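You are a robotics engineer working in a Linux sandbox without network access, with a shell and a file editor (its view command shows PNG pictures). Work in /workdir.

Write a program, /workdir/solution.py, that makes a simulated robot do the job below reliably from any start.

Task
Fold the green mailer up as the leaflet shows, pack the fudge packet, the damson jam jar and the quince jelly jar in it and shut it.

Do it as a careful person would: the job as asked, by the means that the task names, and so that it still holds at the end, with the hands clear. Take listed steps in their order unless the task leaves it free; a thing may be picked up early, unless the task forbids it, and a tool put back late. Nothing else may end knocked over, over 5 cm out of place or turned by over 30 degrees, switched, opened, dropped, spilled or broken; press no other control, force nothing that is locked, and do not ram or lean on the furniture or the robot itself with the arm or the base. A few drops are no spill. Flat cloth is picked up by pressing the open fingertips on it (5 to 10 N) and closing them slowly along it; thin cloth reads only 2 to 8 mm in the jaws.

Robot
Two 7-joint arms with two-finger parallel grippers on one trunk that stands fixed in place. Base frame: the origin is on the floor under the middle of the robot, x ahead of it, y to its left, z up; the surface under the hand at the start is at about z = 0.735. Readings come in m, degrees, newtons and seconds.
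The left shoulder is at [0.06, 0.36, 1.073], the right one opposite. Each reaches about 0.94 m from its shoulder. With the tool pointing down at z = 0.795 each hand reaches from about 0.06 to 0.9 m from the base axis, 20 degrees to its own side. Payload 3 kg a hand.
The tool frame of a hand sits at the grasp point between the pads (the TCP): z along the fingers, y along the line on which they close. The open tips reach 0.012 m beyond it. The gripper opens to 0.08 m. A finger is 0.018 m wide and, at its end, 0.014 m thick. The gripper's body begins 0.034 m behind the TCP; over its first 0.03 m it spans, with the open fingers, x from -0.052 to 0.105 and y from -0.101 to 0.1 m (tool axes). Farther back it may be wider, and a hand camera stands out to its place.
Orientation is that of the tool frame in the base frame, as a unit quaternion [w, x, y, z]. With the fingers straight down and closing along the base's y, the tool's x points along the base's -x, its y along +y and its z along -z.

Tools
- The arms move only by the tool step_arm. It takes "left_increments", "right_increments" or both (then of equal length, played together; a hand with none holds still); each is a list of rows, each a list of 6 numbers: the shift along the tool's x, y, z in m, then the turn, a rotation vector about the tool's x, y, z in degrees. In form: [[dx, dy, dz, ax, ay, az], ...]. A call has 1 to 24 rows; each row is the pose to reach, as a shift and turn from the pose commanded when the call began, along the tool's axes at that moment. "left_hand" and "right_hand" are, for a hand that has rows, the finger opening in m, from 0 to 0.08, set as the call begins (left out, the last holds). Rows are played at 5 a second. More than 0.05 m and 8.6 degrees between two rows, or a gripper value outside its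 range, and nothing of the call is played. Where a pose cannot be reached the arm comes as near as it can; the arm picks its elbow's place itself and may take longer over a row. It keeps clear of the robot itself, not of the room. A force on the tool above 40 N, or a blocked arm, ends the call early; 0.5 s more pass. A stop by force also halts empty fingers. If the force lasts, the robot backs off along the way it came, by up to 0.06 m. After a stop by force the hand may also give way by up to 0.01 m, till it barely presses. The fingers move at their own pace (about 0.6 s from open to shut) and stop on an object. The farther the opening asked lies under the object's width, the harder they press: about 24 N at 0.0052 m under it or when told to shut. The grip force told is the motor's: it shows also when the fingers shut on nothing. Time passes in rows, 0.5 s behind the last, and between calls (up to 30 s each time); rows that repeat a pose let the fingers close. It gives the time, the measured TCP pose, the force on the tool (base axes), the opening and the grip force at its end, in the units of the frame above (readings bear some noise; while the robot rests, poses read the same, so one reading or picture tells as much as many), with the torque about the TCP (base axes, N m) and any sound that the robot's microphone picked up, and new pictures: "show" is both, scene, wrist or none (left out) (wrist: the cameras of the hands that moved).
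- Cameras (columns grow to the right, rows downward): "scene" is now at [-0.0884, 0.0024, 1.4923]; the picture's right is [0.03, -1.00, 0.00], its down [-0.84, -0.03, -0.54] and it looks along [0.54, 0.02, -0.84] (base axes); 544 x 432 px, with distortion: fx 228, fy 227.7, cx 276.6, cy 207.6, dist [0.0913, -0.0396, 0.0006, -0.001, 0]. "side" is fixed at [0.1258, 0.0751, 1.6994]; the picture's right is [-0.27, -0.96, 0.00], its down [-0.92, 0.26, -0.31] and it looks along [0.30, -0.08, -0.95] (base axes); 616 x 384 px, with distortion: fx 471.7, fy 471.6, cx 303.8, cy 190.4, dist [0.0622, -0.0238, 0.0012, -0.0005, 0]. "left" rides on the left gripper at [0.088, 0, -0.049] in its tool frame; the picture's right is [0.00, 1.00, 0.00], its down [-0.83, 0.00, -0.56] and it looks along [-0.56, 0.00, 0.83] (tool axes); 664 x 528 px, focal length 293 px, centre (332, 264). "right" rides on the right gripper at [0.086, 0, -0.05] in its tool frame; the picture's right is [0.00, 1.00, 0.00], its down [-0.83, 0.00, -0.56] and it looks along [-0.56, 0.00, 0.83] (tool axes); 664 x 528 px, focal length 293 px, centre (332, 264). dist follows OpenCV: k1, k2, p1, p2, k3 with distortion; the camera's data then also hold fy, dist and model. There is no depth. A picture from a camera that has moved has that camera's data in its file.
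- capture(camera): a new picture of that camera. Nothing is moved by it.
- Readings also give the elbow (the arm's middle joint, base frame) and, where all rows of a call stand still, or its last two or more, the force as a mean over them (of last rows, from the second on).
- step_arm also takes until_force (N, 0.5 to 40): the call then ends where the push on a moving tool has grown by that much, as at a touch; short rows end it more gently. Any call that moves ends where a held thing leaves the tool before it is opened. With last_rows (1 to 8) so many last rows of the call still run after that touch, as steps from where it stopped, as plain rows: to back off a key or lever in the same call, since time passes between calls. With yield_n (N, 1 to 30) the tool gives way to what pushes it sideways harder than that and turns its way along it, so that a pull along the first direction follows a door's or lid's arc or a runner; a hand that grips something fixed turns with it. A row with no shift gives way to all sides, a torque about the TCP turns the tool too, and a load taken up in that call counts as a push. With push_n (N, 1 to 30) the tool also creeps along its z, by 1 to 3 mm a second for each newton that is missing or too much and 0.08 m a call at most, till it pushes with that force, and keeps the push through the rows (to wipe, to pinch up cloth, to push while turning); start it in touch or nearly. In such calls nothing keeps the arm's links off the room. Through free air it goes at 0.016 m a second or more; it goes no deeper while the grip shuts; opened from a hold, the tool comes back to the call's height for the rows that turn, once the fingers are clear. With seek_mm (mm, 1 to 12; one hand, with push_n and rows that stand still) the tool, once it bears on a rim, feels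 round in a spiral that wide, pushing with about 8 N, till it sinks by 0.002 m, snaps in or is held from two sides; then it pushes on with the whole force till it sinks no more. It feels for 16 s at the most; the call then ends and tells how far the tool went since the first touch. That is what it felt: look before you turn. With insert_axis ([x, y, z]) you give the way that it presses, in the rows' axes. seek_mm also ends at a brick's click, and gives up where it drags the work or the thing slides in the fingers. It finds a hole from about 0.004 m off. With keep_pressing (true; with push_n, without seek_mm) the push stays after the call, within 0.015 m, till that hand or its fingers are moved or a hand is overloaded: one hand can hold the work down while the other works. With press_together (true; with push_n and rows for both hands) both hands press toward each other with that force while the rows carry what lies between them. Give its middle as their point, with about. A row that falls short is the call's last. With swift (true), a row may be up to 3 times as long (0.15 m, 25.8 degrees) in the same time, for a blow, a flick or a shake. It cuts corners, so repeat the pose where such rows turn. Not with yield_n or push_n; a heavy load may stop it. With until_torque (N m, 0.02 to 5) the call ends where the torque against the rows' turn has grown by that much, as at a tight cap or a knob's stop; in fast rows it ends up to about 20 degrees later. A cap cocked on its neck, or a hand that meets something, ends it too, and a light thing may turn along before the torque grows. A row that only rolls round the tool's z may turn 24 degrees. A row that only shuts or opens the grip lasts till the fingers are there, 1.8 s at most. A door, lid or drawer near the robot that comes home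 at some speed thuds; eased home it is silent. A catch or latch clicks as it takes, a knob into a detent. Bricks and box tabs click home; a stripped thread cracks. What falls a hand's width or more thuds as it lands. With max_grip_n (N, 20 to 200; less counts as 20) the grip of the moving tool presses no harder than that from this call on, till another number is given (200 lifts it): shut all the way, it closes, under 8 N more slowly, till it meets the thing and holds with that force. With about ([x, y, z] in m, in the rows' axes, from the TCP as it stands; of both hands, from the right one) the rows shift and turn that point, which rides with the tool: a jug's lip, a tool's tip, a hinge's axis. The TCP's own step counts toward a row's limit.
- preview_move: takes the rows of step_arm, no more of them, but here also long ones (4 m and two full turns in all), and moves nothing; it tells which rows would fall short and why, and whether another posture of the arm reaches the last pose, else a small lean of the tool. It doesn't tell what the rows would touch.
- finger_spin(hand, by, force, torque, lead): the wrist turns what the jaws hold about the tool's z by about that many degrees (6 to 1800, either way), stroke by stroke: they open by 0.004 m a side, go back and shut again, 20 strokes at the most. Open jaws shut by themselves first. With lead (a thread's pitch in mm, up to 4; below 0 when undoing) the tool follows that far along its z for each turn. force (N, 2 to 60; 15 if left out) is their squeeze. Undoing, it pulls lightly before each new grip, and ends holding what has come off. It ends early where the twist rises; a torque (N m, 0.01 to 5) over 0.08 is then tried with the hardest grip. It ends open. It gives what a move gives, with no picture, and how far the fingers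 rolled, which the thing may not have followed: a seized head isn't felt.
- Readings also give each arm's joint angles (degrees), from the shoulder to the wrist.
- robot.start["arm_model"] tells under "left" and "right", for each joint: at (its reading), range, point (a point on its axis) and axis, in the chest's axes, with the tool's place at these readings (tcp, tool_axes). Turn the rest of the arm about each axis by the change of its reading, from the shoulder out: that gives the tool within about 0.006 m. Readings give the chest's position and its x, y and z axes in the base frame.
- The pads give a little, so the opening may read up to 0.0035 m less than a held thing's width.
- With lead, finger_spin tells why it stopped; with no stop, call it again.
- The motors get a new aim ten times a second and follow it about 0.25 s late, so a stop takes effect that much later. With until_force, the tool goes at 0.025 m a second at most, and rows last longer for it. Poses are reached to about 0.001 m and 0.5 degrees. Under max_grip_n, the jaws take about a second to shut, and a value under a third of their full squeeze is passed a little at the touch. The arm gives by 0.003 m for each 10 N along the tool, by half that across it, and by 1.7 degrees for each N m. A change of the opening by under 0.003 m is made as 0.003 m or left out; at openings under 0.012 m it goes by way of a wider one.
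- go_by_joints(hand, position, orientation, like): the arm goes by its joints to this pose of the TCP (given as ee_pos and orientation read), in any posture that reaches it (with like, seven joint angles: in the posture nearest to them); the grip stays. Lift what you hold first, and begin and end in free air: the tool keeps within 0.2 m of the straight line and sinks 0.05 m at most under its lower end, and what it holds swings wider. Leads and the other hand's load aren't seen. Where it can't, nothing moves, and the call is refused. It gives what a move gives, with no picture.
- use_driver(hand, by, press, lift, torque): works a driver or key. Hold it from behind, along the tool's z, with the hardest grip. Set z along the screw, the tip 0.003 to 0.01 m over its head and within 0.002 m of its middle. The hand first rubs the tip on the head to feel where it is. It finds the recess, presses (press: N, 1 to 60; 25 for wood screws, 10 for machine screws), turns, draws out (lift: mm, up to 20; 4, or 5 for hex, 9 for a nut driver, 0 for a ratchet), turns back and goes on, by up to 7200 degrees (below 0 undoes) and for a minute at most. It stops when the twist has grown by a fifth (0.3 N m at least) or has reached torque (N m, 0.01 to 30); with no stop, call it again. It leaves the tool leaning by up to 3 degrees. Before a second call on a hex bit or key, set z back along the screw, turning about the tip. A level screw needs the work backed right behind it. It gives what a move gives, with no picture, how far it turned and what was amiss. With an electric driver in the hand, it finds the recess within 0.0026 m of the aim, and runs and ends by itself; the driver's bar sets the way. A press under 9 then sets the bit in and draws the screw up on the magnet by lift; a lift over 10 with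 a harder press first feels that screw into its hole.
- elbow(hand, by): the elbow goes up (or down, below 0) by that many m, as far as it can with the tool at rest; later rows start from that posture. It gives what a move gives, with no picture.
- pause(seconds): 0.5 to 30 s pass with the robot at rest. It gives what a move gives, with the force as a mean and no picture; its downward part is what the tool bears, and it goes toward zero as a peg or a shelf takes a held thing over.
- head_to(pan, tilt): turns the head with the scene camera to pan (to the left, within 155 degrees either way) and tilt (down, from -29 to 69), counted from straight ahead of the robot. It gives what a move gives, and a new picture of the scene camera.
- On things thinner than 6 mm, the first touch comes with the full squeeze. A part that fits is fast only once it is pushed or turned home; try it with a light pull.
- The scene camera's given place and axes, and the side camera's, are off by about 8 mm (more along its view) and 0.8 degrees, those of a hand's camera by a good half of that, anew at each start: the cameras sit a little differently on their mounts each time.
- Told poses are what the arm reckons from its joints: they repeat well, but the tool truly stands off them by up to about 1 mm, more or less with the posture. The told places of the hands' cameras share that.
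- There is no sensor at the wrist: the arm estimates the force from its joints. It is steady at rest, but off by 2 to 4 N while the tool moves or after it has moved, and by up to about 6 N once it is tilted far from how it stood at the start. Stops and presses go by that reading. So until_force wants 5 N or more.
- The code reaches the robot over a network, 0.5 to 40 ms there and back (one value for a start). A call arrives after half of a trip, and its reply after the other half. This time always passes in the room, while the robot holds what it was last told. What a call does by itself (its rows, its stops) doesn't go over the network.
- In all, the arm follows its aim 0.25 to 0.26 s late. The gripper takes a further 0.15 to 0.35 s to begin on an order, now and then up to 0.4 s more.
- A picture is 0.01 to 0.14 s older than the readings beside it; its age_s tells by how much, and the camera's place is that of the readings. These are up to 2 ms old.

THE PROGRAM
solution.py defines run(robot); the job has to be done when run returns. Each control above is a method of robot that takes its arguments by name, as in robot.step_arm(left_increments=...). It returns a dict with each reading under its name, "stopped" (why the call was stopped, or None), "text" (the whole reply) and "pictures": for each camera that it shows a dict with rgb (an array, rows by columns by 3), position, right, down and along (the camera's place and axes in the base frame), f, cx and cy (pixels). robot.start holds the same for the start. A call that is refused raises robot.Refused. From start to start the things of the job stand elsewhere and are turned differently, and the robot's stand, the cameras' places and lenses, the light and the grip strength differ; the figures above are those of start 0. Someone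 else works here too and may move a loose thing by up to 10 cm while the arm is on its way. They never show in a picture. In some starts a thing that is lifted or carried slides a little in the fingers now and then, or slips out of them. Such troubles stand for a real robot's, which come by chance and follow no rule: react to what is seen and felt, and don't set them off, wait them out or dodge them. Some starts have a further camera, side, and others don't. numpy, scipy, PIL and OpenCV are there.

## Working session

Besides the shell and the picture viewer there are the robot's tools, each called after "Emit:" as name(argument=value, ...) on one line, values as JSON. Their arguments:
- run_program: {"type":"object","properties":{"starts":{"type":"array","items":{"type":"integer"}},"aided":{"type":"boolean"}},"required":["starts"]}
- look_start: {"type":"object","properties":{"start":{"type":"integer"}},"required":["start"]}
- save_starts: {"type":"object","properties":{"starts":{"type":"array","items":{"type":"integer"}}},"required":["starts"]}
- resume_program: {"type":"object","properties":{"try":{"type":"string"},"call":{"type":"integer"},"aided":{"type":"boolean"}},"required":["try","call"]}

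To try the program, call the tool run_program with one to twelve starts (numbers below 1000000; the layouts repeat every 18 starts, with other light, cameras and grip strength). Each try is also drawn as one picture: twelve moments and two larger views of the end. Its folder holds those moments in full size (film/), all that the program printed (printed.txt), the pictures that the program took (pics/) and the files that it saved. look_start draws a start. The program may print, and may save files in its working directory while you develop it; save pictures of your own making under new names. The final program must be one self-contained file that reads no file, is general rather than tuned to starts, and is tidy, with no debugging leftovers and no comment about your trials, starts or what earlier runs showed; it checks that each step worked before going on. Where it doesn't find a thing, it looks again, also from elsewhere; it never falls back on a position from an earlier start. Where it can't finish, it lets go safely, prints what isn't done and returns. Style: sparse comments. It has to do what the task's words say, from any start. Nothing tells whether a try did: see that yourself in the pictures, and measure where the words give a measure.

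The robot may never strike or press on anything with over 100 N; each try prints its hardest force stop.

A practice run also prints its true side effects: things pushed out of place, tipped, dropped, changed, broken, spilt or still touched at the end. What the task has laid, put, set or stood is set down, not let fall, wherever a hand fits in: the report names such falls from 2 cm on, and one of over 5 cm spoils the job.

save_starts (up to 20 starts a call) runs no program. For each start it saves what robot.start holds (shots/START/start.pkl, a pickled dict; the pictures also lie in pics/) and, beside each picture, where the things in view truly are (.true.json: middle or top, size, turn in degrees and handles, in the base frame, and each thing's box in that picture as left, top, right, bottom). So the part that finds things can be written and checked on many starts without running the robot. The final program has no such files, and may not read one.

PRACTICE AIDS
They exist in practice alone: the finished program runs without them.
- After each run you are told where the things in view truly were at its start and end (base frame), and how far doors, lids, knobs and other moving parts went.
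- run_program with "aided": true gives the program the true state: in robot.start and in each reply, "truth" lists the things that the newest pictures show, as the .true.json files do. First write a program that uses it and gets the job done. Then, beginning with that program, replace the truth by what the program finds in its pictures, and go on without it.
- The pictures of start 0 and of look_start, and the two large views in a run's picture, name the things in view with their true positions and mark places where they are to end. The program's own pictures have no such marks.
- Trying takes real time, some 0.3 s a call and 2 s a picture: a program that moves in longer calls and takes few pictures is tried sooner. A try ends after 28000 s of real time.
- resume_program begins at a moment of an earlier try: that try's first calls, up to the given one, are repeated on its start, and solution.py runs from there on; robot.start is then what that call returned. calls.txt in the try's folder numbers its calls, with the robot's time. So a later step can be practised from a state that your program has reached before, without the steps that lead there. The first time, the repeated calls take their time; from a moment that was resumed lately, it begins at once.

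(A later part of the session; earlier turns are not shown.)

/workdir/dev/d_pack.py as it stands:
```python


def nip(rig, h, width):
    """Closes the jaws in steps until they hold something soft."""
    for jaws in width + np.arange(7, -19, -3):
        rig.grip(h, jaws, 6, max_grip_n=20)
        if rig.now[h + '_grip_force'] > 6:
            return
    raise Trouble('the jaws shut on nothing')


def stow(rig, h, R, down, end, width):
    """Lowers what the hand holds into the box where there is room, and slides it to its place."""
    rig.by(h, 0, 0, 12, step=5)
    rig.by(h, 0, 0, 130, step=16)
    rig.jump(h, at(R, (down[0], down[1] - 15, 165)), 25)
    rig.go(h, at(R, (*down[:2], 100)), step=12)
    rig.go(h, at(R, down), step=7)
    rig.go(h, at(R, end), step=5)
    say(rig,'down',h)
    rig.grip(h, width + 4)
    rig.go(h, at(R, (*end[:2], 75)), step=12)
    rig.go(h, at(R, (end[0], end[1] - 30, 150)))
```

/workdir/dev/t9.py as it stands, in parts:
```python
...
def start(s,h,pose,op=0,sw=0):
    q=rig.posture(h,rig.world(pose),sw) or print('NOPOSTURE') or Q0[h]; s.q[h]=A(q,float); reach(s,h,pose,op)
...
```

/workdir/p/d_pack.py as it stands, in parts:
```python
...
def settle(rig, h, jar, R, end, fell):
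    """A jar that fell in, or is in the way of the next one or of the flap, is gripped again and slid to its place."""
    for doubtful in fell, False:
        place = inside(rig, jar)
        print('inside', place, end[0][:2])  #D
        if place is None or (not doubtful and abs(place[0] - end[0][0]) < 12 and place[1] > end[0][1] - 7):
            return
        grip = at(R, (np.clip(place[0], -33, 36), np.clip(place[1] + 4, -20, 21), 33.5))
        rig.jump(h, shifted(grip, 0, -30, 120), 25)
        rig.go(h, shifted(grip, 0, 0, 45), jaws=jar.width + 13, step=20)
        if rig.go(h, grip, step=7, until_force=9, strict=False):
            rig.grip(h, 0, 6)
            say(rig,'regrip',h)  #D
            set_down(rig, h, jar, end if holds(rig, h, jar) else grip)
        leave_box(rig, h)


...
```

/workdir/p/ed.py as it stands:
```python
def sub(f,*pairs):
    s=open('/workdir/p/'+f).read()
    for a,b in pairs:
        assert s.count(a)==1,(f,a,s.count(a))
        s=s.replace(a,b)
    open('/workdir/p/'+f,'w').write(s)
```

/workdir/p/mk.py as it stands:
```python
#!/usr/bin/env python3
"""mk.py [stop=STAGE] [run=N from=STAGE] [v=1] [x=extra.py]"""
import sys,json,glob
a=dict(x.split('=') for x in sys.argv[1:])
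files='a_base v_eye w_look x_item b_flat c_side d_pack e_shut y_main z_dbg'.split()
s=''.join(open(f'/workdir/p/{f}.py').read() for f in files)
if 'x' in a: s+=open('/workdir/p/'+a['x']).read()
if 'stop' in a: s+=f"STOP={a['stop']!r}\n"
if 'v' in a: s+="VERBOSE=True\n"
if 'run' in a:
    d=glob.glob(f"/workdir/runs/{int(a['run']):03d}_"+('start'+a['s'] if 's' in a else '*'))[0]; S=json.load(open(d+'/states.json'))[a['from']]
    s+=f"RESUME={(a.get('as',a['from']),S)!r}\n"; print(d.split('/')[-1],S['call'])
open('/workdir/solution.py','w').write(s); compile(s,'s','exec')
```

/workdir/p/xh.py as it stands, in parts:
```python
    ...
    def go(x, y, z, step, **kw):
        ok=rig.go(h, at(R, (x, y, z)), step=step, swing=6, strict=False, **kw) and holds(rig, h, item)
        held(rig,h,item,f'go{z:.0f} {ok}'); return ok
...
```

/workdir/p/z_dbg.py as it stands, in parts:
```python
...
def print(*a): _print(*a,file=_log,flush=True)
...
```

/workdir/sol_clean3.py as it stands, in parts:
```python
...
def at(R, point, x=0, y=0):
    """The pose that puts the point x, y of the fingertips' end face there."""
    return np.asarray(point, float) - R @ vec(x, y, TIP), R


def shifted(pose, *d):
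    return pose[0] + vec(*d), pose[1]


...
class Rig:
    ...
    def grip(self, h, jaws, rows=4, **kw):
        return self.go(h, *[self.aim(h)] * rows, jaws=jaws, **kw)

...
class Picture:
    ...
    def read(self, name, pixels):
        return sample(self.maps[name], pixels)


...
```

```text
truly, at the end (base frame, m): green mailer middle [0.47, 0.012, 0.736], turned 86.0 degrees; fudge packet middle [0.465, -0.032, 0.747], turned 0.0 degrees; green mailer inside top [0.466, 0.013, 0.738], turned 86.0 degrees; damson jam jar middle [0.488, 0.043, 0.758], turned -93.0 degrees; quince jelly jar middle [0.453, 0.012, 0.758], turned -67.0 degrees; green mailer right wall top middle [0.477, 0.1, 0.8], turned to 90.3 degrees (shut 90.0, open 0.0); green mailer left wall top middle [0.463, -0.075, 0.8], turned to 89.6 degrees (shut 90.0, open 0.0); green mailer right outer wall middle [0.477, 0.103, 0.768], turned to 89.6 degrees (shut 90.0, open 0.0); green mailer left outer wall middle [0.463, -0.079, 0.768], turned to 89.6 degrees (shut 90.0, open 0.0); green mailer right inner wall middle [0.476, 0.096, 0.769], turned to 89.1 degrees (shut 90.0, open 0.0); green mailer right lid wing middle [0.474, 0.09, 0.774], turned to 94.6 degrees (shut 90.0, open 0.0); green mailer left front ear middle [0.491, -0.077, 0.767], turned to 89.4 degrees (shut 90.0, open 0.0); green mailer right front ear middle [0.505, 0.097, 0.767], turned to 89.4 degrees (shut 90.0, open 0.0); green mailer left lid wing middle [0.462, -0.066, 0.774], turned to 91.5 degrees (shut 90.0, open 0.0); green mailer left inner wall middle [0.463, -0.071, 0.769], turned to 89.8 degrees (shut 90.0, open 0.0); green mailer left back ear middle [0.436, -0.073, 0.766], turned to 89.4 degrees (shut 90.0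, open 0.0)
truly, parts that move: green mailer right inner wall turns from 90 (shut) to 0 (open) degrees: -0 at the start, -0 to 111.3 on the way, 89.1 at the end; green mailer left inner wall turns from 90 (shut) to 0 (open) degrees: -0 at the start, -0 to 118 on the way, 89.8 at the end; green mailer right wall top turns from 90 (shut) to 0 (open) degrees: -0 at the start, -0 to 99.1 on the way, 90.3 at the end; green mailer left wall top turns from 90 (shut) to 0 (open) degrees: -0 at the start, -0.1 to 90.2 on the way, 89.6 at the end; green mailer right back ear turns from 90 (shut) to 0 (open) degrees: 0 at the start, 0 to 133.5 on the way, 89.4 at the end; green mailer left outer wall turns from 90 (shut) to 0 (open) degrees: -0 at the start, -0.1 to 111.7 on the way, 89.6 at the end; green mailer right outer wall turns from 90 (shut) to 0 (open) degrees: -0 at the start, -0 to 112 on the way, 89.6 at the end; green mailer left front ear turns from 90 (shut) to 0 (open) degrees: -0 at the start, -0 to 155.2 on the way, 89.4 at the end
DONE

start 98: the program ran to its end; ended at 960 s after 595 calls; force stops 0; side effects: none; picture: runs/173_start98/film.png
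truly, at the start (base frame, m): green mailer middle [0.502, 0.127, 0.736], turned 132.0 degrees; fudge packet middle [0.625, -0.184, 0.744], turned -25.0 degrees; green mailer inside top [0.499, 0.124, 0.738], turned 132.0 degrees; damson jam jar middle [0.442, 0.38, 0.755], turned 124.0 degrees; quince jelly jar middle [0.629, 0.329, 0.755], turned 92.0 degrees; green mailer left lid wing middle [0.451, -0.055, 0.736], turned to 0.0 degrees (shut 90.0, open 0.0); green mailer right front ear middle [0.489, 0.261, 0.736], turned to -0.0 degrees (shut 90.0, open 0.0); green mailer lid middle [0.383, 0.021, 0.736], turned to -0.0 degrees (shut 90.0, open 0.0); green mailer tuck flap middle [0.326, -0.029, 0.736], turned to -0.0 degrees (shut 90.0, open 0.0); green mailer left back ear middle [0.515, -0.007, 0.736], turned to 0.0 degrees (shut 90.0, open 0.0); green mailer back wall middle [0.442, 0.074, 0.736], turned to -0.0 degrees (shut 90.0, open 0.0); green mailer front wall middle [0.562, 0.18, 0.736], turned to 0.0 degrees (shut 90.0, open 0.0); green mailer right wall top middle [0.397, 0.245, 0.736], turned to -0.0 degrees (shut 90.0, open 0.0); green mailer right outer wall middle [0.421, 0.219, 0.736], turned to -0.0 degrees (shut 90.0, open 0.0); green mailer right inner wall middle [0.375, 0.27, 0.736], turned to -0.0 degrees (shut 90.0, open 0.0); green mailer right lid wing middle [0.315, 0.098, 0.736], turned to 0.0 degrees (shut 90.0, open 0.0)
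truly, at the end (base frame, m): green mailer middle [0.467, 0.013, 0.736], turned 88.0 degrees; fudge packet middle [0.465, -0.029, 0.747], turned 1.0 degrees; green mailer inside top [0.463, 0.013, 0.738], turned 88.0 degrees; damson jam jar middle [0.479, 0.045, 0.758], turned 85.0 degrees; quince jelly jar middle [0.446, 0.013, 0.758], turned 90.0 degrees; green mailer right wall top middle [0.47, 0.101, 0.799], turned to 94.3 degrees (shut 90.0, open 0.0); green mailer left wall top middle [0.464, -0.075, 0.8], turned to 88.5 degrees (shut 90.0, open 0.0); green mailer right outer wall middle [0.47, 0.104, 0.768], turned to 89.6 degrees (shut 90.0, open 0.0); green mailer left outer wall middle [0.464, -0.078, 0.768], turned to 89.6 degrees (shut 90.0, open 0.0); green mailer right back ear middle [0.443, 0.101, 0.766], turned to 89.4 degrees (shut 90.0, open 0.0); green mailer right inner wall middle [0.47, 0.097, 0.768], turned to 85.1 degrees (shut 90.0, open 0.0); green mailer right lid wing middle [0.468, 0.09, 0.774], turned to 95.0 degrees (shut 90.0, open 0.0); green mailer right front ear middle [0.498, 0.1, 0.767], turned to 89.4 degrees (shut 90.0, open 0.0); green mailer left front ear middle [0.492, -0.076, 0.767], turned to 89.4 degrees (shut 90.0, open 0.0); green mailer left lid wing middle [0.463, -0.066, 0.774], turned to 90.4 degrees (shut 90.0, open 0.0); green mailer left inner wall middle [0.464, -0.071, 0.769], turned to 90.8 degrees (shut 90.0, open 0.0)
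truly, parts that move: green mailer left lid wing turns from 90 (shut) to 0 (open) degrees: 0 at the start, -0.4 to 152.2 on the way, 90.4 at the end; green mailer right front ear turns from 90 (shut) to 0 (open) degrees: -0 at the start, -0 to 157 on the way, 89.4 at the end; green mailer lid turns from 90 (shut) to 0 (open) degrees: -0 at the start, -1.8 to 91.5 on the way, 91.5 at the end; green mailer tuck flap turns from 90 (shut) to 0 (open) degrees: -0 at the start, -0.7 to 115.1 on the way, 88.1 at the end; green mailer left back ear turns from 90 (shut) to 0 (open) degrees: 0 at the start, 0 to 139.6 on the way, 89.4 at the end; green mailer back wall turns from 90 (shut) to 0 (open) degrees: -0 at the start, -0 to 115.9 on the way, 91.2 at the end; green mailer front wall turns from 90 (shut) to 0 (open) degrees: 0 at the start, -14.2 to 105.3 on the way, 89.2 at the end; green mailer right wall top turns from 90 (shut) to 0 (open) degrees: -0 at the start, -0 to 99.1 on the way, 94.3 at the end
DONE

start 99: the program ran to its end; ended at 972 s after 608 calls; force stops 0; side effects: none; picture: runs/173_start99/film.png
truly, at the start (base frame, m): green mailer middle [0.445, 0.136, 0.736], turned 106.0 degrees; fudge packet middle [0.4, -0.346, 0.744], turned -40.0 degrees; green mailer inside top [0.442, 0.135, 0.738], turned 106.0 degrees; damson jam jar middle [0.469, 0.361, 0.755], turned -94.0 degrees; quince jelly jar middle [0.351, 0.422, 0.755], turned -51.0 degrees; green mailer left wall top middle [0.489, -0.015, 0.736], turned to -0.0 degrees (shut 90.0, open 0.0); green mailer left inner wall middle [0.499, -0.048, 0.736], turned to -0.0 degrees (shut 90.0, open 0.0); green mailer left front ear middle [0.552, 0.053, 0.736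], turned to -0.0 degrees (shut 90.0, open 0.0); green mailer left outer wall middle [0.48, 0.018, 0.736], turned to -0.0 degrees (shut 90.0, open 0.0); leaflet middle [0.78, 0.038, 0.868], turned -102.0 degrees; green mailer right front ear middle [0.491, 0.262, 0.736], turned to -0.0 degrees (shut 90.0, open 0.0); green mailer right inner wall middle [0.392, 0.319, 0.736], turned to -0.0 degrees (shut 90.0, open 0.0); green mailer right wall top middle [0.401, 0.287, 0.736], turned to -0.0 degrees (shut 90.0, open 0.0); green mailer left back ear middle [0.4, 0.009, 0.736], turned to 0.0 degrees (shut 90.0, open 0.0); green mailer right outer wall middle [0.411, 0.253, 0.736], turned to -0.0 degrees (shut 90.0, open 0.0); green mailer front wall middle [0.522, 0.158, 0.736], turned to 0.0 degrees (shut 90.0, open 0.0)
truly, at the end (base frame, m): green mailer middle [0.466, 0.012, 0.736], turned 87.0 degrees; fudge packet middle [0.466, -0.031, 0.747], turned 1.0 degrees; green mailer inside top [0.462, 0.012, 0.738], turned 87.0 degrees; damson jam jar middle [0.449, 0.012, 0.758], turned -93.0 degrees; quince jelly jar middle [0.479, 0.044, 0.758], turned -66.0 degrees; green mailer right wall top middle [0.47, 0.099, 0.8], turned to 90.4 degrees (shut 90.0, open 0.0); green mailer left wall top middle [0.462, -0.076, 0.8], turned to 89.2 degrees (shut 90.0, open 0.0); green mailer right outer wall middle [0.47, 0.103, 0.768], turned to 89.6 degrees (shut 90.0, open 0.0); green mailer left outer wall middle [0.462, -0.079, 0.768], turned to 89.6 degrees (shut 90.0, open 0.0); green mailer right inner wall middle [0.47, 0.096, 0.769], turned to 89.0 degrees (shut 90.0, open 0.0); green mailer right back ear middle [0.443, 0.101, 0.766], turned to 89.4 degrees (shut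 90.0, open 0.0); green mailer right lid wing middle [0.468, 0.089, 0.774], turned to 94.9 degrees (shut 90.0, open 0.0); green mailer left front ear middle [0.49, -0.077, 0.767], turned to 89.4 degrees (shut 90.0, open 0.0); green mailer right front ear middle [0.498, 0.098, 0.767], turned to 89.7 degrees (shut 90.0, open 0.0); green mailer left lid wing middle [0.461, -0.067, 0.774], turned to 91.9 degrees (shut 90.0, open 0.0); green mailer left inner wall middle [0.462, -0.072, 0.769], turned to 90.2 degrees (shut 90.0, open 0.0)
truly, parts that move: green mailer left wall top turns from 90 (shut) to 0 (open) degrees: -0 at the start, -0.2 to 89.5 on the way, 89.2 at the end; green mailer left inner wall turns from 90 (shut) to 0 (open) degrees: -0 at the start, -0 to 117.9 on the way, 90.2 at the end; green mailer left front ear turns from 90 (shut) to 0 (open) degrees: -0 at the start, -0 to 156.4 on the way, 89.4 at the end; green mailer left outer wall turns from 90 (shut) to 0 (open) degrees: -0 at the start, -0.1 to 112.8 on the way, 89.6 at the end; green mailer right front ear turns from 90 (shut) to 0 (open) degrees: -0 at the start, -0 to 156.1 on the way, 89.7 at the end; green mailer right inner wall turns from 90 (shut) to 0 (open) degrees: -0 at the start, -0 to 111.7 on the way, 89 at the end; green mailer right wall top turns from 90 (shut) to 0 (open) degrees: -0 at the start, -0.2 to 99.3 on the way, 90.4 at the end; green mailer left back ear turns from 90 (shut) to 0 (open) degrees: 0 at the start, 0 to 134.3 on the way, 89.4 at the end
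DONE

start 100: the program ran to its end; ended at 932 s after 574 calls; force stops 0; side effects: none; picture: runs/173_start100/film.png
truly, at the start (base frame, m): green mailer middle [0.458, 0.021, 0.736], turned 76.0 degrees; fudge packet middle [0.352, -0.235, 0.744], turned -80.0 degrees; green mailer inside top [0.454, 0.022, 0.738], turned 76.0 degrees; damson jam jar middle [0.339, 0.285, 0.755], turned -125.0 degrees; quince jelly jar middle [0.351, 0.407, 0.755], turned -57.0 degrees; green mailer left front ear middle [0.51, -0.103, 0.736], turned to -0.0 degrees (shut 90.0, open 0.0); green mailer front wall middle [0.536, 0.002, 0.736], turned to 0.0 degrees (shut 90.0, open 0.0); leaflet middle [0.794, 0.038, 0.868], turned -89.0 degrees; green mailer right inner wall middle [0.503, 0.207, 0.736], turned to -0.0 degrees (shut 90.0, open 0.0); green mailer left outer wall middle [0.43, -0.098, 0.736], turned to -0.0 degrees (shut 90.0, open 0.0); green mailer left wall top middle [0.422, -0.132, 0.736], turned to -0.0 degrees (shut 90.0, open 0.0); green mailer left inner wall middle [0.414, -0.165, 0.736], turned to -0.0 degrees (shut 90.0, open 0.0); green mailer right wall top middle [0.495, 0.174, 0.736], turned to -0.0 degrees (shut 90.0, open 0.0); green mailer right outer wall middle [0.487, 0.14, 0.736], turned to -0.0 degrees (shut 90.0, open 0.0); green mailer right front ear middle [0.561, 0.109, 0.736], turned to -0.0 degrees (shut 90.0, open 0.0); green mailer left back ear middle [0.356, -0.066, 0.736], turned to 0.0 degrees (shut 90.0, open 0.0)
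truly, at the end (base frame, m): green mailer middle [0.468, 0.016, 0.736], turned 89.0 degrees; fudge packet middle [0.466, -0.026, 0.747], turned 2.0 degrees; green mailer inside top [0.464, 0.016, 0.738], turned 89.0 degrees; damson jam jar middle [0.448, 0.017, 0.758], turned -134.0 degrees; quince jelly jar middle [0.482, 0.046, 0.758], turned -96.0 degrees; green mailer right wall top middle [0.47, 0.104, 0.8], turned to 90.4 degrees (shut 90.0, open 0.0); green mailer left wall top middle [0.466, -0.072, 0.8], turned to 88.5 degrees (shut 90.0, open 0.0); green mailer right outer wall middle [0.47, 0.107, 0.768], turned to 89.6 degrees (shut 90.0, open 0.0); green mailer right inner wall middle [0.469, 0.1, 0.769], turned to 88.9 degrees (shut 90.0, open 0.0); green mailer right lid wing middle [0.468, 0.094, 0.774], turned to 94.1 degrees (shut 90.0, open 0.0); green mailer right back ear middle [0.443, 0.104, 0.766], turned to 89.4 degrees (shut 90.0, open 0.0); green mailer right front ear middle [0.498, 0.103, 0.767], turned to 89.9 degrees (shut 90.0, open 0.0); green mailer left outer wall middle [0.466, -0.075, 0.768], turned to 89.6 degrees (shut 90.0, open 0.0); green mailer left lid wing middle [0.464, -0.064, 0.774], turned to 89.3 degrees (shut 90.0, open 0.0); green mailer left front ear middle [0.494, -0.072, 0.767], turned to 89.4 degrees (shut 90.0, open 0.0); green mailer left inner wall middle [0.466, -0.068, 0.769], turned to 90.9 degrees (shut 90.0, open 0.0)
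truly, parts that move: green mailer left front ear turns from 90 (shut) to 0 (open) degrees: -0 at the start, -0 to 155.4 on the way, 89.4 at the end; green mailer front wall turns from 90 (shut) to 0 (open) degrees: 0 at the start, -14.1 to 105 on the way, 89.2 at the end; green mailer right inner wall turns from 90 (shut) to 0 (open) degrees: -0 at the start, -0 to 111.5 on the way, 88.9 at the end; green mailer left outer wall turns from 90 (shut) to 0 (open) degrees: -0 at the start, -0.1 to 112.2 on the way, 89.6 at the end; green mailer left wall top turns from 90 (shut) to 0 (open) degrees: -0 at the start, -0.2 to 89.9 on the way, 88.5 at the end; green mailer left inner wall turns from 90 (shut) to 0 (open) degrees: -0 at the start, -0 to 119.2 on the way, 90.9 at the end; green mailer right wall top turns from 90 (shut) to 0 (open) degrees: -0 at the start, -0 to 99.4 on the way, 90.4 at the end; green mailer right outer wall turns from 90 (shut) to 0 (open) degrees: -0 at the start, -0 to 112.7 on the way, 89.6 at the end
DONE

start 101: the program ran to its end; ended at 938 s after 582 calls; force stops 1, the hardest at 40 N; side effects: none; picture: runs/173_start101/film.png
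truly, at the start (base frame, m): green mailer middle [0.423, 0.112, 0.736], turned -99.0 degrees; fudge packet middle [0.506, -0.324, 0.744], turned -52.0 degrees; green mailer inside top [0.427, 0.111, 0.738], turned -99.0 degrees; damson jam jar middle [0.315, 0.379, 0.755], turned 64.0 degrees; quince jelly jar middle [0.512, 0.354, 0.755], turned 160.0 degrees; green mailer right back ear middle [0.484, -0.008, 0.736], turned to 0.0 degrees (shut 90.0, open 0.0); green mailer right wall top middle [0.398, -0.043, 0.736], turned to -0.0 degrees (shut 90.0, open 0.0); green mailer right lid wing middle [0.564, -0.014, 0.736], turned to 0.0 degrees (shut 90.0, open 0.0); green mailer right outer wall middle [0.403, -0.009, 0.736], turned to -0.0 degrees (shut 90.0, open 0.0); green mailer right inner wall middle [0.393, -0.077, 0.736], turned to -0.0 degrees (shut 90.0, open 0.0); green mailer back wall middle [0.502, 0.099, 0.736], turned to -0.0 degrees (shut 90.0, open 0.0); green mailer lid middle [0.58, 0.087, 0.736], turned to -0.0 degrees (shut 90.0, open 0.0); green mailer right front ear middle [0.328, 0.017, 0.736], turned to -0.0 degrees (shut 90.0, open 0.0); green mailer tuck flap middle [0.654, 0.075, 0.736], turned to -0.0 degrees (shut 90.0, open 0.0); green mailer front wall middle [0.344, 0.125, 0.736], turned to 0.0 degrees (shut 90.0, open 0.0); green mailer left back ear middle [0.518, 0.207, 0.736], turned to 0.0 degrees (shut 90.0, open 0.0)
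truly, at the end (base frame, m): green mailer middle [0.463, 0.008, 0.736], turned 85.0 degrees; fudge packet middle [0.458, -0.034, 0.747], turned 0.0 degrees; damson jam jar middle [0.479, 0.039, 0.758], turned 23.0 degrees; quince jelly jar middle [0.445, 0.009, 0.758], turned 163.0 degrees; green mailer left wall top middle [0.456, -0.079, 0.8], turned to 88.7 degrees (shut 90.0, open 0.0); green mailer right wall top middle [0.471, 0.096, 0.8], turned to 90.1 degrees (shut 90.0, open 0.0); green mailer left outer wall middle [0.456, -0.083, 0.768], turned to 89.6 degrees (shut 90.0, open 0.0); green mailer left front ear middle [0.484, -0.081, 0.767], turned to 89.4 degrees (shut 90.0, open 0.0); green mailer right outer wall middle [0.471, 0.099, 0.768], turned to 89.6 degrees (shut 90.0, open 0.0); green mailer left lid wing middle [0.455, -0.071, 0.774], turned to 90.9 degrees (shut 90.0, open 0.0); green mailer left inner wall middle [0.457, -0.075, 0.769], turned to 90.6 degrees (shut 90.0, open 0.0); green mailer right back ear middle [0.444, 0.098, 0.766], turned to 89.4 degrees (shut 90.0, open 0.0); green mailer right inner wall middle [0.47, 0.092, 0.769], turned to 89.2 degrees (shut 90.0, open 0.0); green mailer right lid wing middle [0.468, 0.085, 0.774], turned to 95.1 degrees (shut 90.0, open 0.0); green mailer left back ear middle [0.429, -0.077, 0.766], turned to 89.4 degrees (shut 90.0, open 0.0); green mailer right front ear middle [0.499, 0.093, 0.767], turned to 89.5 degrees (shut 90.0, open 0.0)
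truly, parts that move: green mailer right back ear turns from 90 (shut) to 0 (open) degrees: 0 at the start, 0 to 133.9 on the way, 89.4 at the end; green mailer right wall top turns from 90 (shut) to 0 (open) degrees: -0 at the start, -0.2 to 99.4 on the way, 90.1 at the end; green mailer right lid wing turns from 90 (shut) to 0 (open) degrees: 0 at the start, 0 to 172 on the way, 95.1 at the end; green mailer right outer wall turns from 90 (shut) to 0 (open) degrees: -0 at the start, -0 to 113.3 on the way, 89.6 at the end; green mailer right inner wall turns from 90 (shut) to 0 (open) degrees: -0 at the start, -0 to 112.1 on the way, 89.2 at the end; green mailer back wall turns from 90 (shut) to 0 (open) degrees: -0 at the start, -0 to 114.4 on the way, 91.2 at the end; green mailer lid turns from 90 (shut) to 0 (open) degrees: -0 at the start, -1.6 to 91.5 on the way, 91.5 at the end; green mailer right front ear turns from 90 (shut) to 0 (open) degrees: -0 at the start, -0 to 157.5 on the way, 89.5 at the end
DONE

start 102: the program ran to its end; ended at 950 s after 588 calls; force stops 0; side effects: none; picture: runs/173_start102/film.png
truly, at the start (base frame, m): green mailer middle [0.546, 0.035, 0.736], turned 119.0 degrees; fudge packet middle [0.486, -0.326, 0.744], turned 70.0 degrees; green mailer inside top [0.543, 0.033, 0.738], turned 119.0 degrees; damson jam jar middle [0.48, 0.433, 0.755], turned -137.0 degrees; quince jelly jar middle [0.571, 0.271, 0.755], turned 5.0 degrees; green mailer right inner wall middle [0.452, 0.201, 0.736], turned to -0.0 degrees (shut 90.0, open 0.0); green mailer right front ear middle [0.561, 0.168, 0.736], turned to -0.0 degrees (shut 90.0, open 0.0); green mailer right wall top middle [0.469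, 0.172, 0.736], turned to -0.0 degrees (shut 90.0, open 0.0); green mailer right outer wall middle [0.486, 0.141, 0.736], turned to -0.0 degrees (shut 90.0, open 0.0); green mailer left inner wall middle [0.64, -0.132, 0.736], turned to -0.0 degrees (shut 90.0, open 0.0); green mailer left wall top middle [0.623, -0.102, 0.736], turned to -0.0 degrees (shut 90.0, open 0.0); green mailer left outer wall middle [0.606, -0.072, 0.736], turned to -0.0 degrees (shut 90.0, open 0.0); green mailer left back ear middle [0.531, -0.099, 0.736], turned to 0.0 degrees (shut 90.0, open 0.0); green mailer left front ear middle [0.668, -0.021, 0.736], turned to -0.0 degrees (shut 90.0, open 0.0); green mailer front wall middle [0.616, 0.074, 0.736], turned to 0.0 degrees (shut 90.0, open 0.0); green mailer right back ear middle [0.424, 0.091, 0.736], turned to 0.0 degrees (shut 90.0, open 0.0)
truly, at the end (base frame, m): green mailer middle [0.466, 0.013, 0.736], turned 85.0 degrees; fudge packet middle [0.46, -0.028, 0.747], turned 2.0 degrees; green mailer inside top [0.462, 0.013, 0.738], turned 85.0 degrees; damson jam jar middle [0.484, 0.043, 0.758], turned 176.0 degrees; quince jelly jar middle [0.45, 0.014, 0.758], turned -1.0 degrees; green mailer right wall top middle [0.473, 0.1, 0.8], turned to 90.3 degrees (shut 90.0, open 0.0); green mailer left wall top middle [0.459, -0.074, 0.8], turned to 89.1 degrees (shut 90.0, open 0.0); green mailer right outer wall middle [0.474, 0.104, 0.768], turned to 89.6 degrees (shut 90.0, open 0.0); green mailer right back ear middle [0.446, 0.103, 0.766], turned to 89.4 degrees (shut 90.0, open 0.0); green mailer right inner wall middle [0.473, 0.097, 0.769], turned to 89.0 degrees (shut 90.0, open 0.0); green mailer left outer wall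 middle [0.458, -0.078, 0.768], turned to 89.6 degrees (shut 90.0, open 0.0); green mailer right lid wing middle [0.471, 0.09, 0.774], turned to 95.4 degrees (shut 90.0, open 0.0); green mailer left front ear middle [0.486, -0.077, 0.767], turned to 89.4 degrees (shut 90.0, open 0.0); green mailer right front ear middle [0.501, 0.098, 0.767], turned to 89.4 degrees (shut 90.0, open 0.0); green mailer left lid wing middle [0.458, -0.066, 0.774], turned to 91.3 degrees (shut 90.0, open 0.0); green mailer left inner wall middle [0.459, -0.071, 0.769], turned to 90.3 degrees (shut 90.0, open 0.0)
truly, parts that move: green mailer right inner wall turns from 90 (shut) to 0 (open) degrees: -0 at the start, -0 to 112.8 on the way, 89 at the end; green mailer right front ear turns from 90 (shut) to 0 (open) degrees: -0 at the start, -0 to 156.1 on the way, 89.4 at the end; green mailer right wall top turns from 90 (shut) to 0 (open) degrees: -0 at the start, -0.3 to 99 on the way, 90.3 at the end; green mailer right outer wall turns from 90 (shut) to 0 (open) degrees: -0 at the start, -0.2 to 112.2 on the way, 89.6 at the end; green mailer left inner wall turns from 90 (shut) to 0 (open) degrees: -0 at the start, -0 to 118.7 on the way, 90.3 at the end; green mailer left wall top turns from 90 (shut) to 0 (open) degrees: -0 at the start, -0 to 89.7 on the way, 89.1 at the end; green mailer left outer wall turns from 90 (shut) to 0 (open) degrees: -0 at the start, -0.2 to 112.7 on the way, 89.6 at the end; green mailer left back ear turns from 90 (shut) to 0 (open) degrees: 0 at the start, 0 to 135 on the way, 89.4 at the end
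DONE

start 103: the program ran to its end; ended at 958 s after 584 calls; force stops 0; side effects: none; picture: runs/173_start103/film.png
truly, at the start (base frame, m): green mailer middle [0.506, -0.042, 0.736], turned 88.0 degrees; fudge packet middle [0.384, -0.267, 0.744], turned -131.0 degrees; green mailer inside top [0.502, -0.042, 0.738], turned 88.0 degrees; damson jam jar middle [0.414, 0.221, 0.755], turned -154.0 degrees; quince jelly jar middle [0.655, 0.285, 0.755], turned -75.0 degrees; green mailer left wall top middle [0.5, -0.2, 0.736], turned to -0.0 degrees (shut 90.0, open 0.0); green mailer left inner wall middle [0.499, -0.234, 0.736], turned to -0.0 degrees (shut 90.0, open 0.0); green mailer left outer wall middle [0.501, -0.165, 0.736], turned to -0.0 degrees (shut 90.0, open 0.0); green mailer left back ear middle [0.423, -0.148, 0.736], turned to 0.0 degrees (shut 90.0, open 0.0); green mailer left front ear middle [0.581, -0.154, 0.736], turned to -0.0 degrees (shut 90.0, open 0.0); green mailer left lid wing middle [0.343, -0.139, 0.736], turned to 0.0 degrees (shut 90.0, open 0.0); green mailer back wall middle [0.425, -0.04, 0.736], turned to -0.0 degrees (shut 90.0, open 0.0); green mailer front wall middle [0.586, -0.045, 0.736], turned to 0.0 degrees (shut 90.0, open 0.0); green mailer right inner wall middle [0.513, 0.149, 0.736], turned to -0.0 degrees (shut 90.0, open 0.0); green mailer lid middle [0.346, -0.037, 0.736], turned to -0.0 degrees (shut 90.0, open 0.0); green mailer right wall top middle [0.512, 0.115, 0.736], turned to -0.0 degrees (shut 90.0, open 0.0)
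truly, at the end (base frame, m): green mailer middle [0.462, 0.006, 0.736], turned 88.0 degrees; fudge packet middle [0.46, -0.039, 0.747], turned -179.0 degrees; green mailer inside top [0.458, 0.006, 0.738], turned 88.0 degrees; damson jam jar middle [0.445, 0.003, 0.758], turned -162.0 degrees; quince jelly jar middle [0.476, 0.036, 0.758], turned -115.0 degrees; green mailer left wall top middle [0.458, -0.082, 0.799], turned to 91.5 degrees (shut 90.0, open 0.0); green mailer right wall top middle [0.466, 0.093, 0.8], turned to 90.1 degrees (shut 90.0, open 0.0); green mailer left outer wall middle [0.458, -0.085, 0.768], turned to 89.6 degrees (shut 90.0, open 0.0); green mailer left front ear middle [0.486, -0.083, 0.767], turned to 89.4 degrees (shut 90.0, open 0.0); green mailer left lid wing middle [0.457, -0.073, 0.774], turned to 91.3 degrees (shut 90.0, open 0.0); green mailer left inner wall middle [0.458, -0.078, 0.769], turned to 87.8 degrees (shut 90.0, open 0.0); green mailer right outer wall middle [0.466, 0.097, 0.768], turned to 89.6 degrees (shut 90.0, open 0.0); green mailer left back ear middle [0.431, -0.081, 0.766], turned to 89.4 degrees (shut 90.0, open 0.0); green mailer right inner wall middle [0.466, 0.089, 0.769], turned to 89.2 degrees (shut 90.0, open 0.0); green mailer right lid wing middle [0.463, 0.084, 0.774], turned to 94.0 degrees (shut 90.0, open 0.0); green mailer right back ear middle [0.439, 0.094, 0.766], turned to 89.4 degrees (shut 90.0, open 0.0)
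truly, parts that move: green mailer left wall top turns from 90 (shut) to 0 (open) degrees: -0 at the start, -0 to 92 on the way, 91.5 at the end; green mailer left inner wall turns from 90 (shut) to 0 (open) degrees: -0 at the start, -0 to 119 on the way, 87.8 at the end; green mailer left outer wall turns from 90 (shut) to 0 (open) degrees: -0 at the start, -0.1 to 113 on the way, 89.6 at the end; green mailer left back ear turns from 90 (shut) to 0 (open) degrees: 0 at the start, 0 to 134.1 on the way, 89.4 at the end; green mailer left front ear turns from 90 (shut) to 0 (open) degrees: -0 at the start, -0 to 156.8 on the way, 89.4 at the end; green mailer left lid wing turns from 90 (shut) to 0 (open) degrees: 0 at the start, -0.2 to 154.3 on the way, 91.3 at the end; green mailer back wall turns from 90 (shut) to 0 (open) degrees: -0 at the start, -0 to 114 on the way, 91.2 at the end; green mailer front wall turns from 90 (shut) to 0 (open) degrees: 0 at the start, -13.5 to 104.9 on the way, 89.2 at the end
DONE
```

```bash
cd /workdir; cp sol_clean3.py solution.py; grep -h ' held\|inside\|items\|regrip\|^down' runs/173_start86/log.txt | cut -c1-190; echo; for d in runs/173_*; do echo "== $d $(grep -h '^inside' $d/log.txt | sed 's/inside//' | tr -s ' ' | cut -c1-16| tr '\n' ' ')"; grep -h ' held' $d/log.txt | grep 'go34\|False' | grep -v 'fud.*True' | cut -c1-150; grep -h items $d/log.txt | sed -n 3p; done
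```

```text
361  held fud taken tool [-0.5 -0.4  7.9] box [-325.9 -101.    21. ] t 0  tip [-326.4 -100.    16.7] o41.2 [-1. -1. -0.] F
366  held fud go52 True tool [ 0.3 -0.1  8.2] box [-230.2  -15.9   55. ] t 6  tip [-230.7  -14.2   51.3] o41.2 [-2. -0. -0.] F
372  held fud go95 True tool [-0.6 -0.1  8. ] box [-229.6  -15.5   99. ] t 6  tip [-230.2  -14.6   94.8] o41.2 [-1. -2. -1.] F
376  held fud jumped tool [0.1 0.6 8.1] box [-31.6 -11.4  99. ] t 6  tip [-31.3  -9.9  95.1] o41.2 [-0. -1. -2.] F
380  held fud go73 True tool [-0.7 -0.2  8.3] box [-32.2  -0.4  77. ] t 6  tip [-32.8   0.4  73. ] o41.2 [ 1. -0.  2.] F
384  held fud go26 True tool [-0.6  0.   8.1] box [-32.2  -0.4  29. ] t 6  tip [-32.6   0.5  24.9] o41.2 [ 1. -2.  0.] F
down True r p=[-34 -1 37] F=[ 1 -1 0] o=47 q=[ 13  39  24 114  -9  50 -134]
   items fud[-35.7   3.7  12. ]t0 dam[474.4 -82.1  20. ]t0 qui[467.3  36.7  20. ]t0
405  held dam taken tool [ 6.8 -0.3 18.4] box [475.1 -81.1  32. ] t 0  tip [474.6 -77.1  40.2] o42.1 [-1.  2. -0.] F
410  held dam go76 True tool [ 6.5  0.9 18.9] box [230.3 -18.7  66. ] t 0  tip [231.1 -15.1  74.6] o42.1 [ 1.  2. -0.] F
416  held dam go119 True tool [ 7.4 -0.2 18.9] box [230.9 -19.  109. ] t 0  tip [230.6 -14.6 117.9] o42.1 [ 1.  1. -1.] F
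420  held dam jumped tool [ 6.8  0.  18.5] box [ 25.7   3.  111. ] t 1  tip [ 25.7   7.  119.3] o42.1 [ 1.  0. -0.] F
424  held dam go97 True tool [ 7.5  0.2 18.3] box [26.3 13.  88. ] t 1  tip [26.4 17.7 96.4] o42.1 [ 1.  2. -0.] F
428  held dam go34 True tool [ 7.   0.2 18.3] box [26.3 13.  25. ] t 1  tip [26.5 17.3 33.2] o42.1 [1. 1. 2.] F
down True l p=[ 0 16 43] F=[-1 1 0] o=48 q=[ 14  37  25 116  -3  48 -144]
   items fud[-42.5   2.4  12. ]t0 dam[-0.1 15.6 23. ]t0 qui[468.4  36.7  20. ]t0
inside [-1.65592047 15.54543521] [2.82137871e-16 1.53923389e+01]
451  held qui taken tool [ 6.4  0.1 19.4] box [469.7  34.6  32. ] t 0  tip [467.4  36.9  41. ] o41.9 [-1.  1. -1.] F
456  held qui go76 True tool [ 6.6 -0.5 19.6] box [230.9 -19.   67. ] t 0  tip [230.3 -15.6  76.2] o41.9 [1. 2. 0.] F
462  held qui go119 True tool [ 6.   0.4 19.4] box [229.9 -18.3 111. ] t 0  tip [230.3 -15.3 119.8] o41.9 [ 1.  2. -0.] F
466  held qui jumped tool [ 5.6 -0.2 19.6] box [ 33.3 -30.8 110. ] t 0  tip [ 33.1 -28.3 118.9] o41.9 [ 1.  1. -1.] F
470  held qui go97 True tool [ 6.2  0.2 18.9] box [ 32.8 -20.8  88. ] t 0  tip [ 32.9 -17.4  96.5] o41.9 [0. 1. 1.] F
474  held qui go34 True tool [ 6.2 -0.1 19.5] box [ 33.8 -20.7  24. ] t 0  tip [ 33.6 -17.6  33. ] o41.9 [0. 3. 2.] F
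down True l p=[ 38 -13 44] F=[0 1 1] o=48 q=[  9  36  24 117  -2  47 -140]
   items fud[-43.3   2.7  12. ]t0 dam[-1.6 16.4 23. ]t0 qui[ 29.9 -13.1  23. ]t0
inside [43.17083882 -7.34988386] [ 36.80011195 -12.53766037]
   items fud[-43.4   1.3  12. ]t0 dam[-1.4 16.6 23. ]t0 qui[ 29.1 -15.2  23. ]t0
   items fud[-43.3   1.5  12. ]t0 dam[-1.3 16.7 23. ]t0 qui[ 29.1 -15.1  23. ]t0

== runs/173_start100  [ 1.59383488 15  [ 40.41836844 - 
424  held dam go34 True tool [ 6.4  0.4 20.2] box [25.9 13.5 24. ] t 0  tip [26.3 16.5 33.7] o41.8 [-1.  1. -1.] F
470  held qui go34 True tool [ 6.4 -0.2 19. ] box [ 33.2 -21.2  25. ] t 0  tip [ 32.9 -17.8  33.6] o41.5 [-2.  0. -0.] F
   items fud[-41.1   0.3  12. ]t0 dam[ 0.2 18.6 23. ]t0 qui[ 30.7 -12.   23. ]t0
== runs/173_start101  [-0.85430847 16  [ 38.16249179 - 
432  held qui go34 True tool [ 5.7 -0.3 20.5] box [27.  15.4 24. ] t 1  tip [26.6 17.6 33.7] o41.5 [-1. -0. -2.] F
478  held dam go34 True tool [ 6.4  0.2 19. ] box [ 33.6 -21.3  25. ] t 0  tip [ 33.7 -17.8  33.6] o42.1 [ 1. -1.  1.] F
   items fud[-42.6   2.5  12. ]t0 dam[ 32.1 -12.4  23. ]t0 qui[-0.2 18.3 23. ]t0
== runs/173_start102  [ 3.30040449 16  [ 37.60081394 - 
436  held qui go34 True tool [ 7.7 -0.2 19.7] box [26.7 12.1 24. ] t 0  tip [26.5 16.4 33.7] o41.7 [-0.  1.  0.] F
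482  held dam go34 True tool [ 8.1  0.3 18.8] box [ 32.5 -23.7  24. ] t 0  tip [ 32.8 -18.7  33.1] o42.0 [ 0. -1. -1.] F
   items fud[-41.9   2.9  12. ]t0 dam[ 32.  -14.6  23. ]t0 qui[-0.5 16.9 23. ]t0
== runs/173_start103  [ 0.21381701 14  [ 39.39548915 - 
432  held dam go34 True tool [ 6.9  0.2 18.9] box [25.2 12.  25. ] t 0  tip [25.3 16.  33.7] o41.8 [ 1. -2. -1.] F
478  held qui go34 True tool [ 6.   0.6 19.1] box [ 32.9 -21.   25. ] t 0  tip [ 33.5 -18.   33.6] o41.5 [ 1.  0. -1.] F
   items fud[-44.9   0.4  12. ]t0 dam[-3.2 17.2 23. ]t0 qui[ 31.4 -11.1  23. ]t0
== runs/173_start60  [ 1.11988251 15  [ 39.16172844 - 
427  held qui go34 True tool [ 7.2 -0.4 19.2] box [26.8 12.5 25. ] t 1  tip [26.4 16.5 34.1] o42.1 [ 0. -1.  1.] F
473  held dam go34 True tool [ 9.2 -0.5 18.6] box [ 34.1 -23.4  24. ] t 0  tip [ 33.6 -17.3  33.3] o42.3 [-1. -0.  1.] F
   items fud[-42.3   0.5  12. ]t0 dam[ 31.9 -12.6  23. ]t0 qui[-0.5 19.  23. ]t0
== runs/173_start86  [-1.65592047 15  [43.17083882 -7 
428  held dam go34 True tool [ 7.   0.2 18.3] box [26.3 13.  25. ] t 1  tip [26.5 17.3 33.2] o42.1 [1. 1. 2.] F
474  held qui go34 True tool [ 6.2 -0.1 19.5] box [ 33.8 -20.7  24. ] t 0  tip [ 33.6 -17.6  33. ] o41.9 [0. 3. 2.] F
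   items fud[-43.3   2.7  12. ]t0 dam[-1.6 16.4 23. ]t0 qui[ 29.9 -13.1  23. ]t0
== runs/173_start94  [-0.40515226 19  [39.26892844 -9 
419  held qui go34 True tool [ 3.7 -0.3 20.5] box [27.2 17.3 25. ] t 0  tip [26.9 17.6 34. ] o41.6 [-2.  0. -1.] F
465  held dam go34 True tool [ 4.6 -0.2 19.7] box [ 33.9 -19.6  25. ] t 1  tip [ 33.7 -18.2  33.6] o42.1 [-1. -0. -2.] F
   items fud[-42.1  -1.6  12. ]t0 dam[31.5 -7.6 23. ]t0 qui[-1.7 22.2 23. ]t0
== runs/173_start95  [ 0.52038881 17  [37.11683477 -8 
422  held qui go34 True tool [ 2.1  0.3 19.8] box [26.7 17.4 26. ] t 1  tip [27.  16.6 33.8] o41.6 [ 0. -2.  1.] F
468  held dam go34 True tool [ 2.5  0.3 20.9] box [ 32.8 -17.3  25. ] t 0  tip [ 33.1 -18.2  34. ] o41.6 [-2. -0.  0.] F
   items fud[-41.2   2.7  12. ]t0 dam[ 32.  -10.2  23. ]t0 qui[ 1.5 20.3 23. ]t0
== runs/173_start96  [ 0.30594457 12  [ 38.94493332 - 
440  held qui go34 True tool [ 6.9 -1.  23.4] box [27.5 13.8 23. ] t 1  tip [26.5 16.1 35.9] o41.5 [1. 1. 4.] F
486  held dam go34 True tool [ 7.6 -0.5 19.4] box [ 33.6 -22.9  25. ] t 0  tip [ 33.1 -18.4  34.4] o42.0 [ 1.  0. -2.] F
   items fud[-42.8  -1.9  12. ]t0 dam[ 30.5 -15.1  23. ]t0 qui[-1.3 17.1 23. ]t0
== runs/173_start97  [ 1.05004122 14  [ 38.95456098 - 
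433  held qui go34 True tool [ 6.3  0.2 19.1] box [25.7 13.4 25. ] t 0  tip [25.9 16.7 33.7] o41.9 [ 1.  2. -0.] F
479  held dam go34 True tool [ 9.3 -0.3 18.9] box [ 32.5 -24.2  24. ] t 0  tip [ 32.2 -18.   33.6] o41.9 [ 2.  2. -1.] F
   items fud[-41.9   2.3  12. ]t0 dam[467.7  94.4  20. ]t0 qui[ 0.2 16.5 23. ]t0
== runs/173_start98  [ 0.32156726 19  [39.39495911 -9 
444  held qui go34 True tool [ 3.5 -0.1 20.2] box [27.3 16.2 25. ] t 1  tip [27.1 16.5 33.6] o42.0 [ 1. -1. -1.] F
490  held dam go34 True tool [ 6.4 -0.1 19.9] box [ 33.9 -20.6  24. ] t 0  tip [ 33.8 -17.5  33.5] o41.6 [ 1. -0. -0.] F
   items fud[-42.    1.2  12. ]t0 dam[33.1 -9.4 23. ]t0 qui[-0.1 21.4 23. ]t0
== runs/173_start99  [ 1.38296038 14  [ 40.83069008 - 
427  held dam go34 True tool [ 6.9 -0.4 19.9] box [26.7 13.2 25. ] t 0  tip [26.2 16.7 34.6] o42.2 [2. 2. 2.] F
455  held qui go76 False tool [ 29.7 -30.8  60.4] box [393.7  22.2  20. ] t 0  tip [361.8  16.9  75.7] o0.0 [0. 3. 0.] F
504  held qui go34 True tool [ 5.2 -0.1 19.8] box [ 33.7 -19.6  25. ] t 0  tip [ 33.6 -17.7  33.9] o41.8 [-1.  2.  3.] F
   items fud[-41.2  -0.5  12. ]t0 dam[-0.  16.6 23. ]t0 qui[393.1  23.8  20. ]t0
```

```bash
cd /workdir/p; grep -h '^inside' ../runs/173_*/log.txt | tr -d '[]' | awk '{printf "%.0f,%.1f  ", $2,$3} END{print ""}'; cat > /tmp/e.py <<'E'
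exec(open('/workdir/p/ed.py').read())
sub('d_pack.py',
('''place[1] > end[0][1] - 7):''','''place[1] > end[0][1] - 3):'''),
('''rig.go(h, shifted(grip, 0, 0, 45), jaws=jar.width + 13, step=20)''','''rig.go(h, (grip[0] - 48 * R[:, 2], R), jaws=jar.width + 13, step=20)'''))
E
python3 /tmp/e.py
cp xh.py xi.py; cat >> xi.py <<'E'
_lower=lower_in; DONE_=set()
def lower_in(rig,h,item,R,height,down,end):
    k=int(np.asarray(rig.robot.start['pictures']['scene']['rgb']).sum())
    rng=np.random.default_rng(k+len(DONE_))
    if item.name not in DONE_ and item.period==1:
        d=rng.choice([3,5,8,12]) if end[0][0]<15 else rng.choice([6,10,14]); print('FORCED',item.name,d)
        end=shifted(end,0,-d,0) if end[0][0]<15 else at(R,(33,-8-d,32.5))
    DONE_.add(item.name)
    return _lower(rig,h,item,R,height,down,end)
E
./mk.py x=xi.py
```

```text
2,15.1  40,-12.5  -1,16.3  38,-11.6  3,16.9  38,-15.7  0,14.9  39,-10.2  1,15.7  39,-11.9  -2,15.5  43,-7.3  -0,19.7  39,-9.9  1,17.6  37,-8.2  0,12.3  39,-13.5  1,14.1  39,-14.9  0,19.8  39,-9.6  1,14.4  41,-10.1  
```

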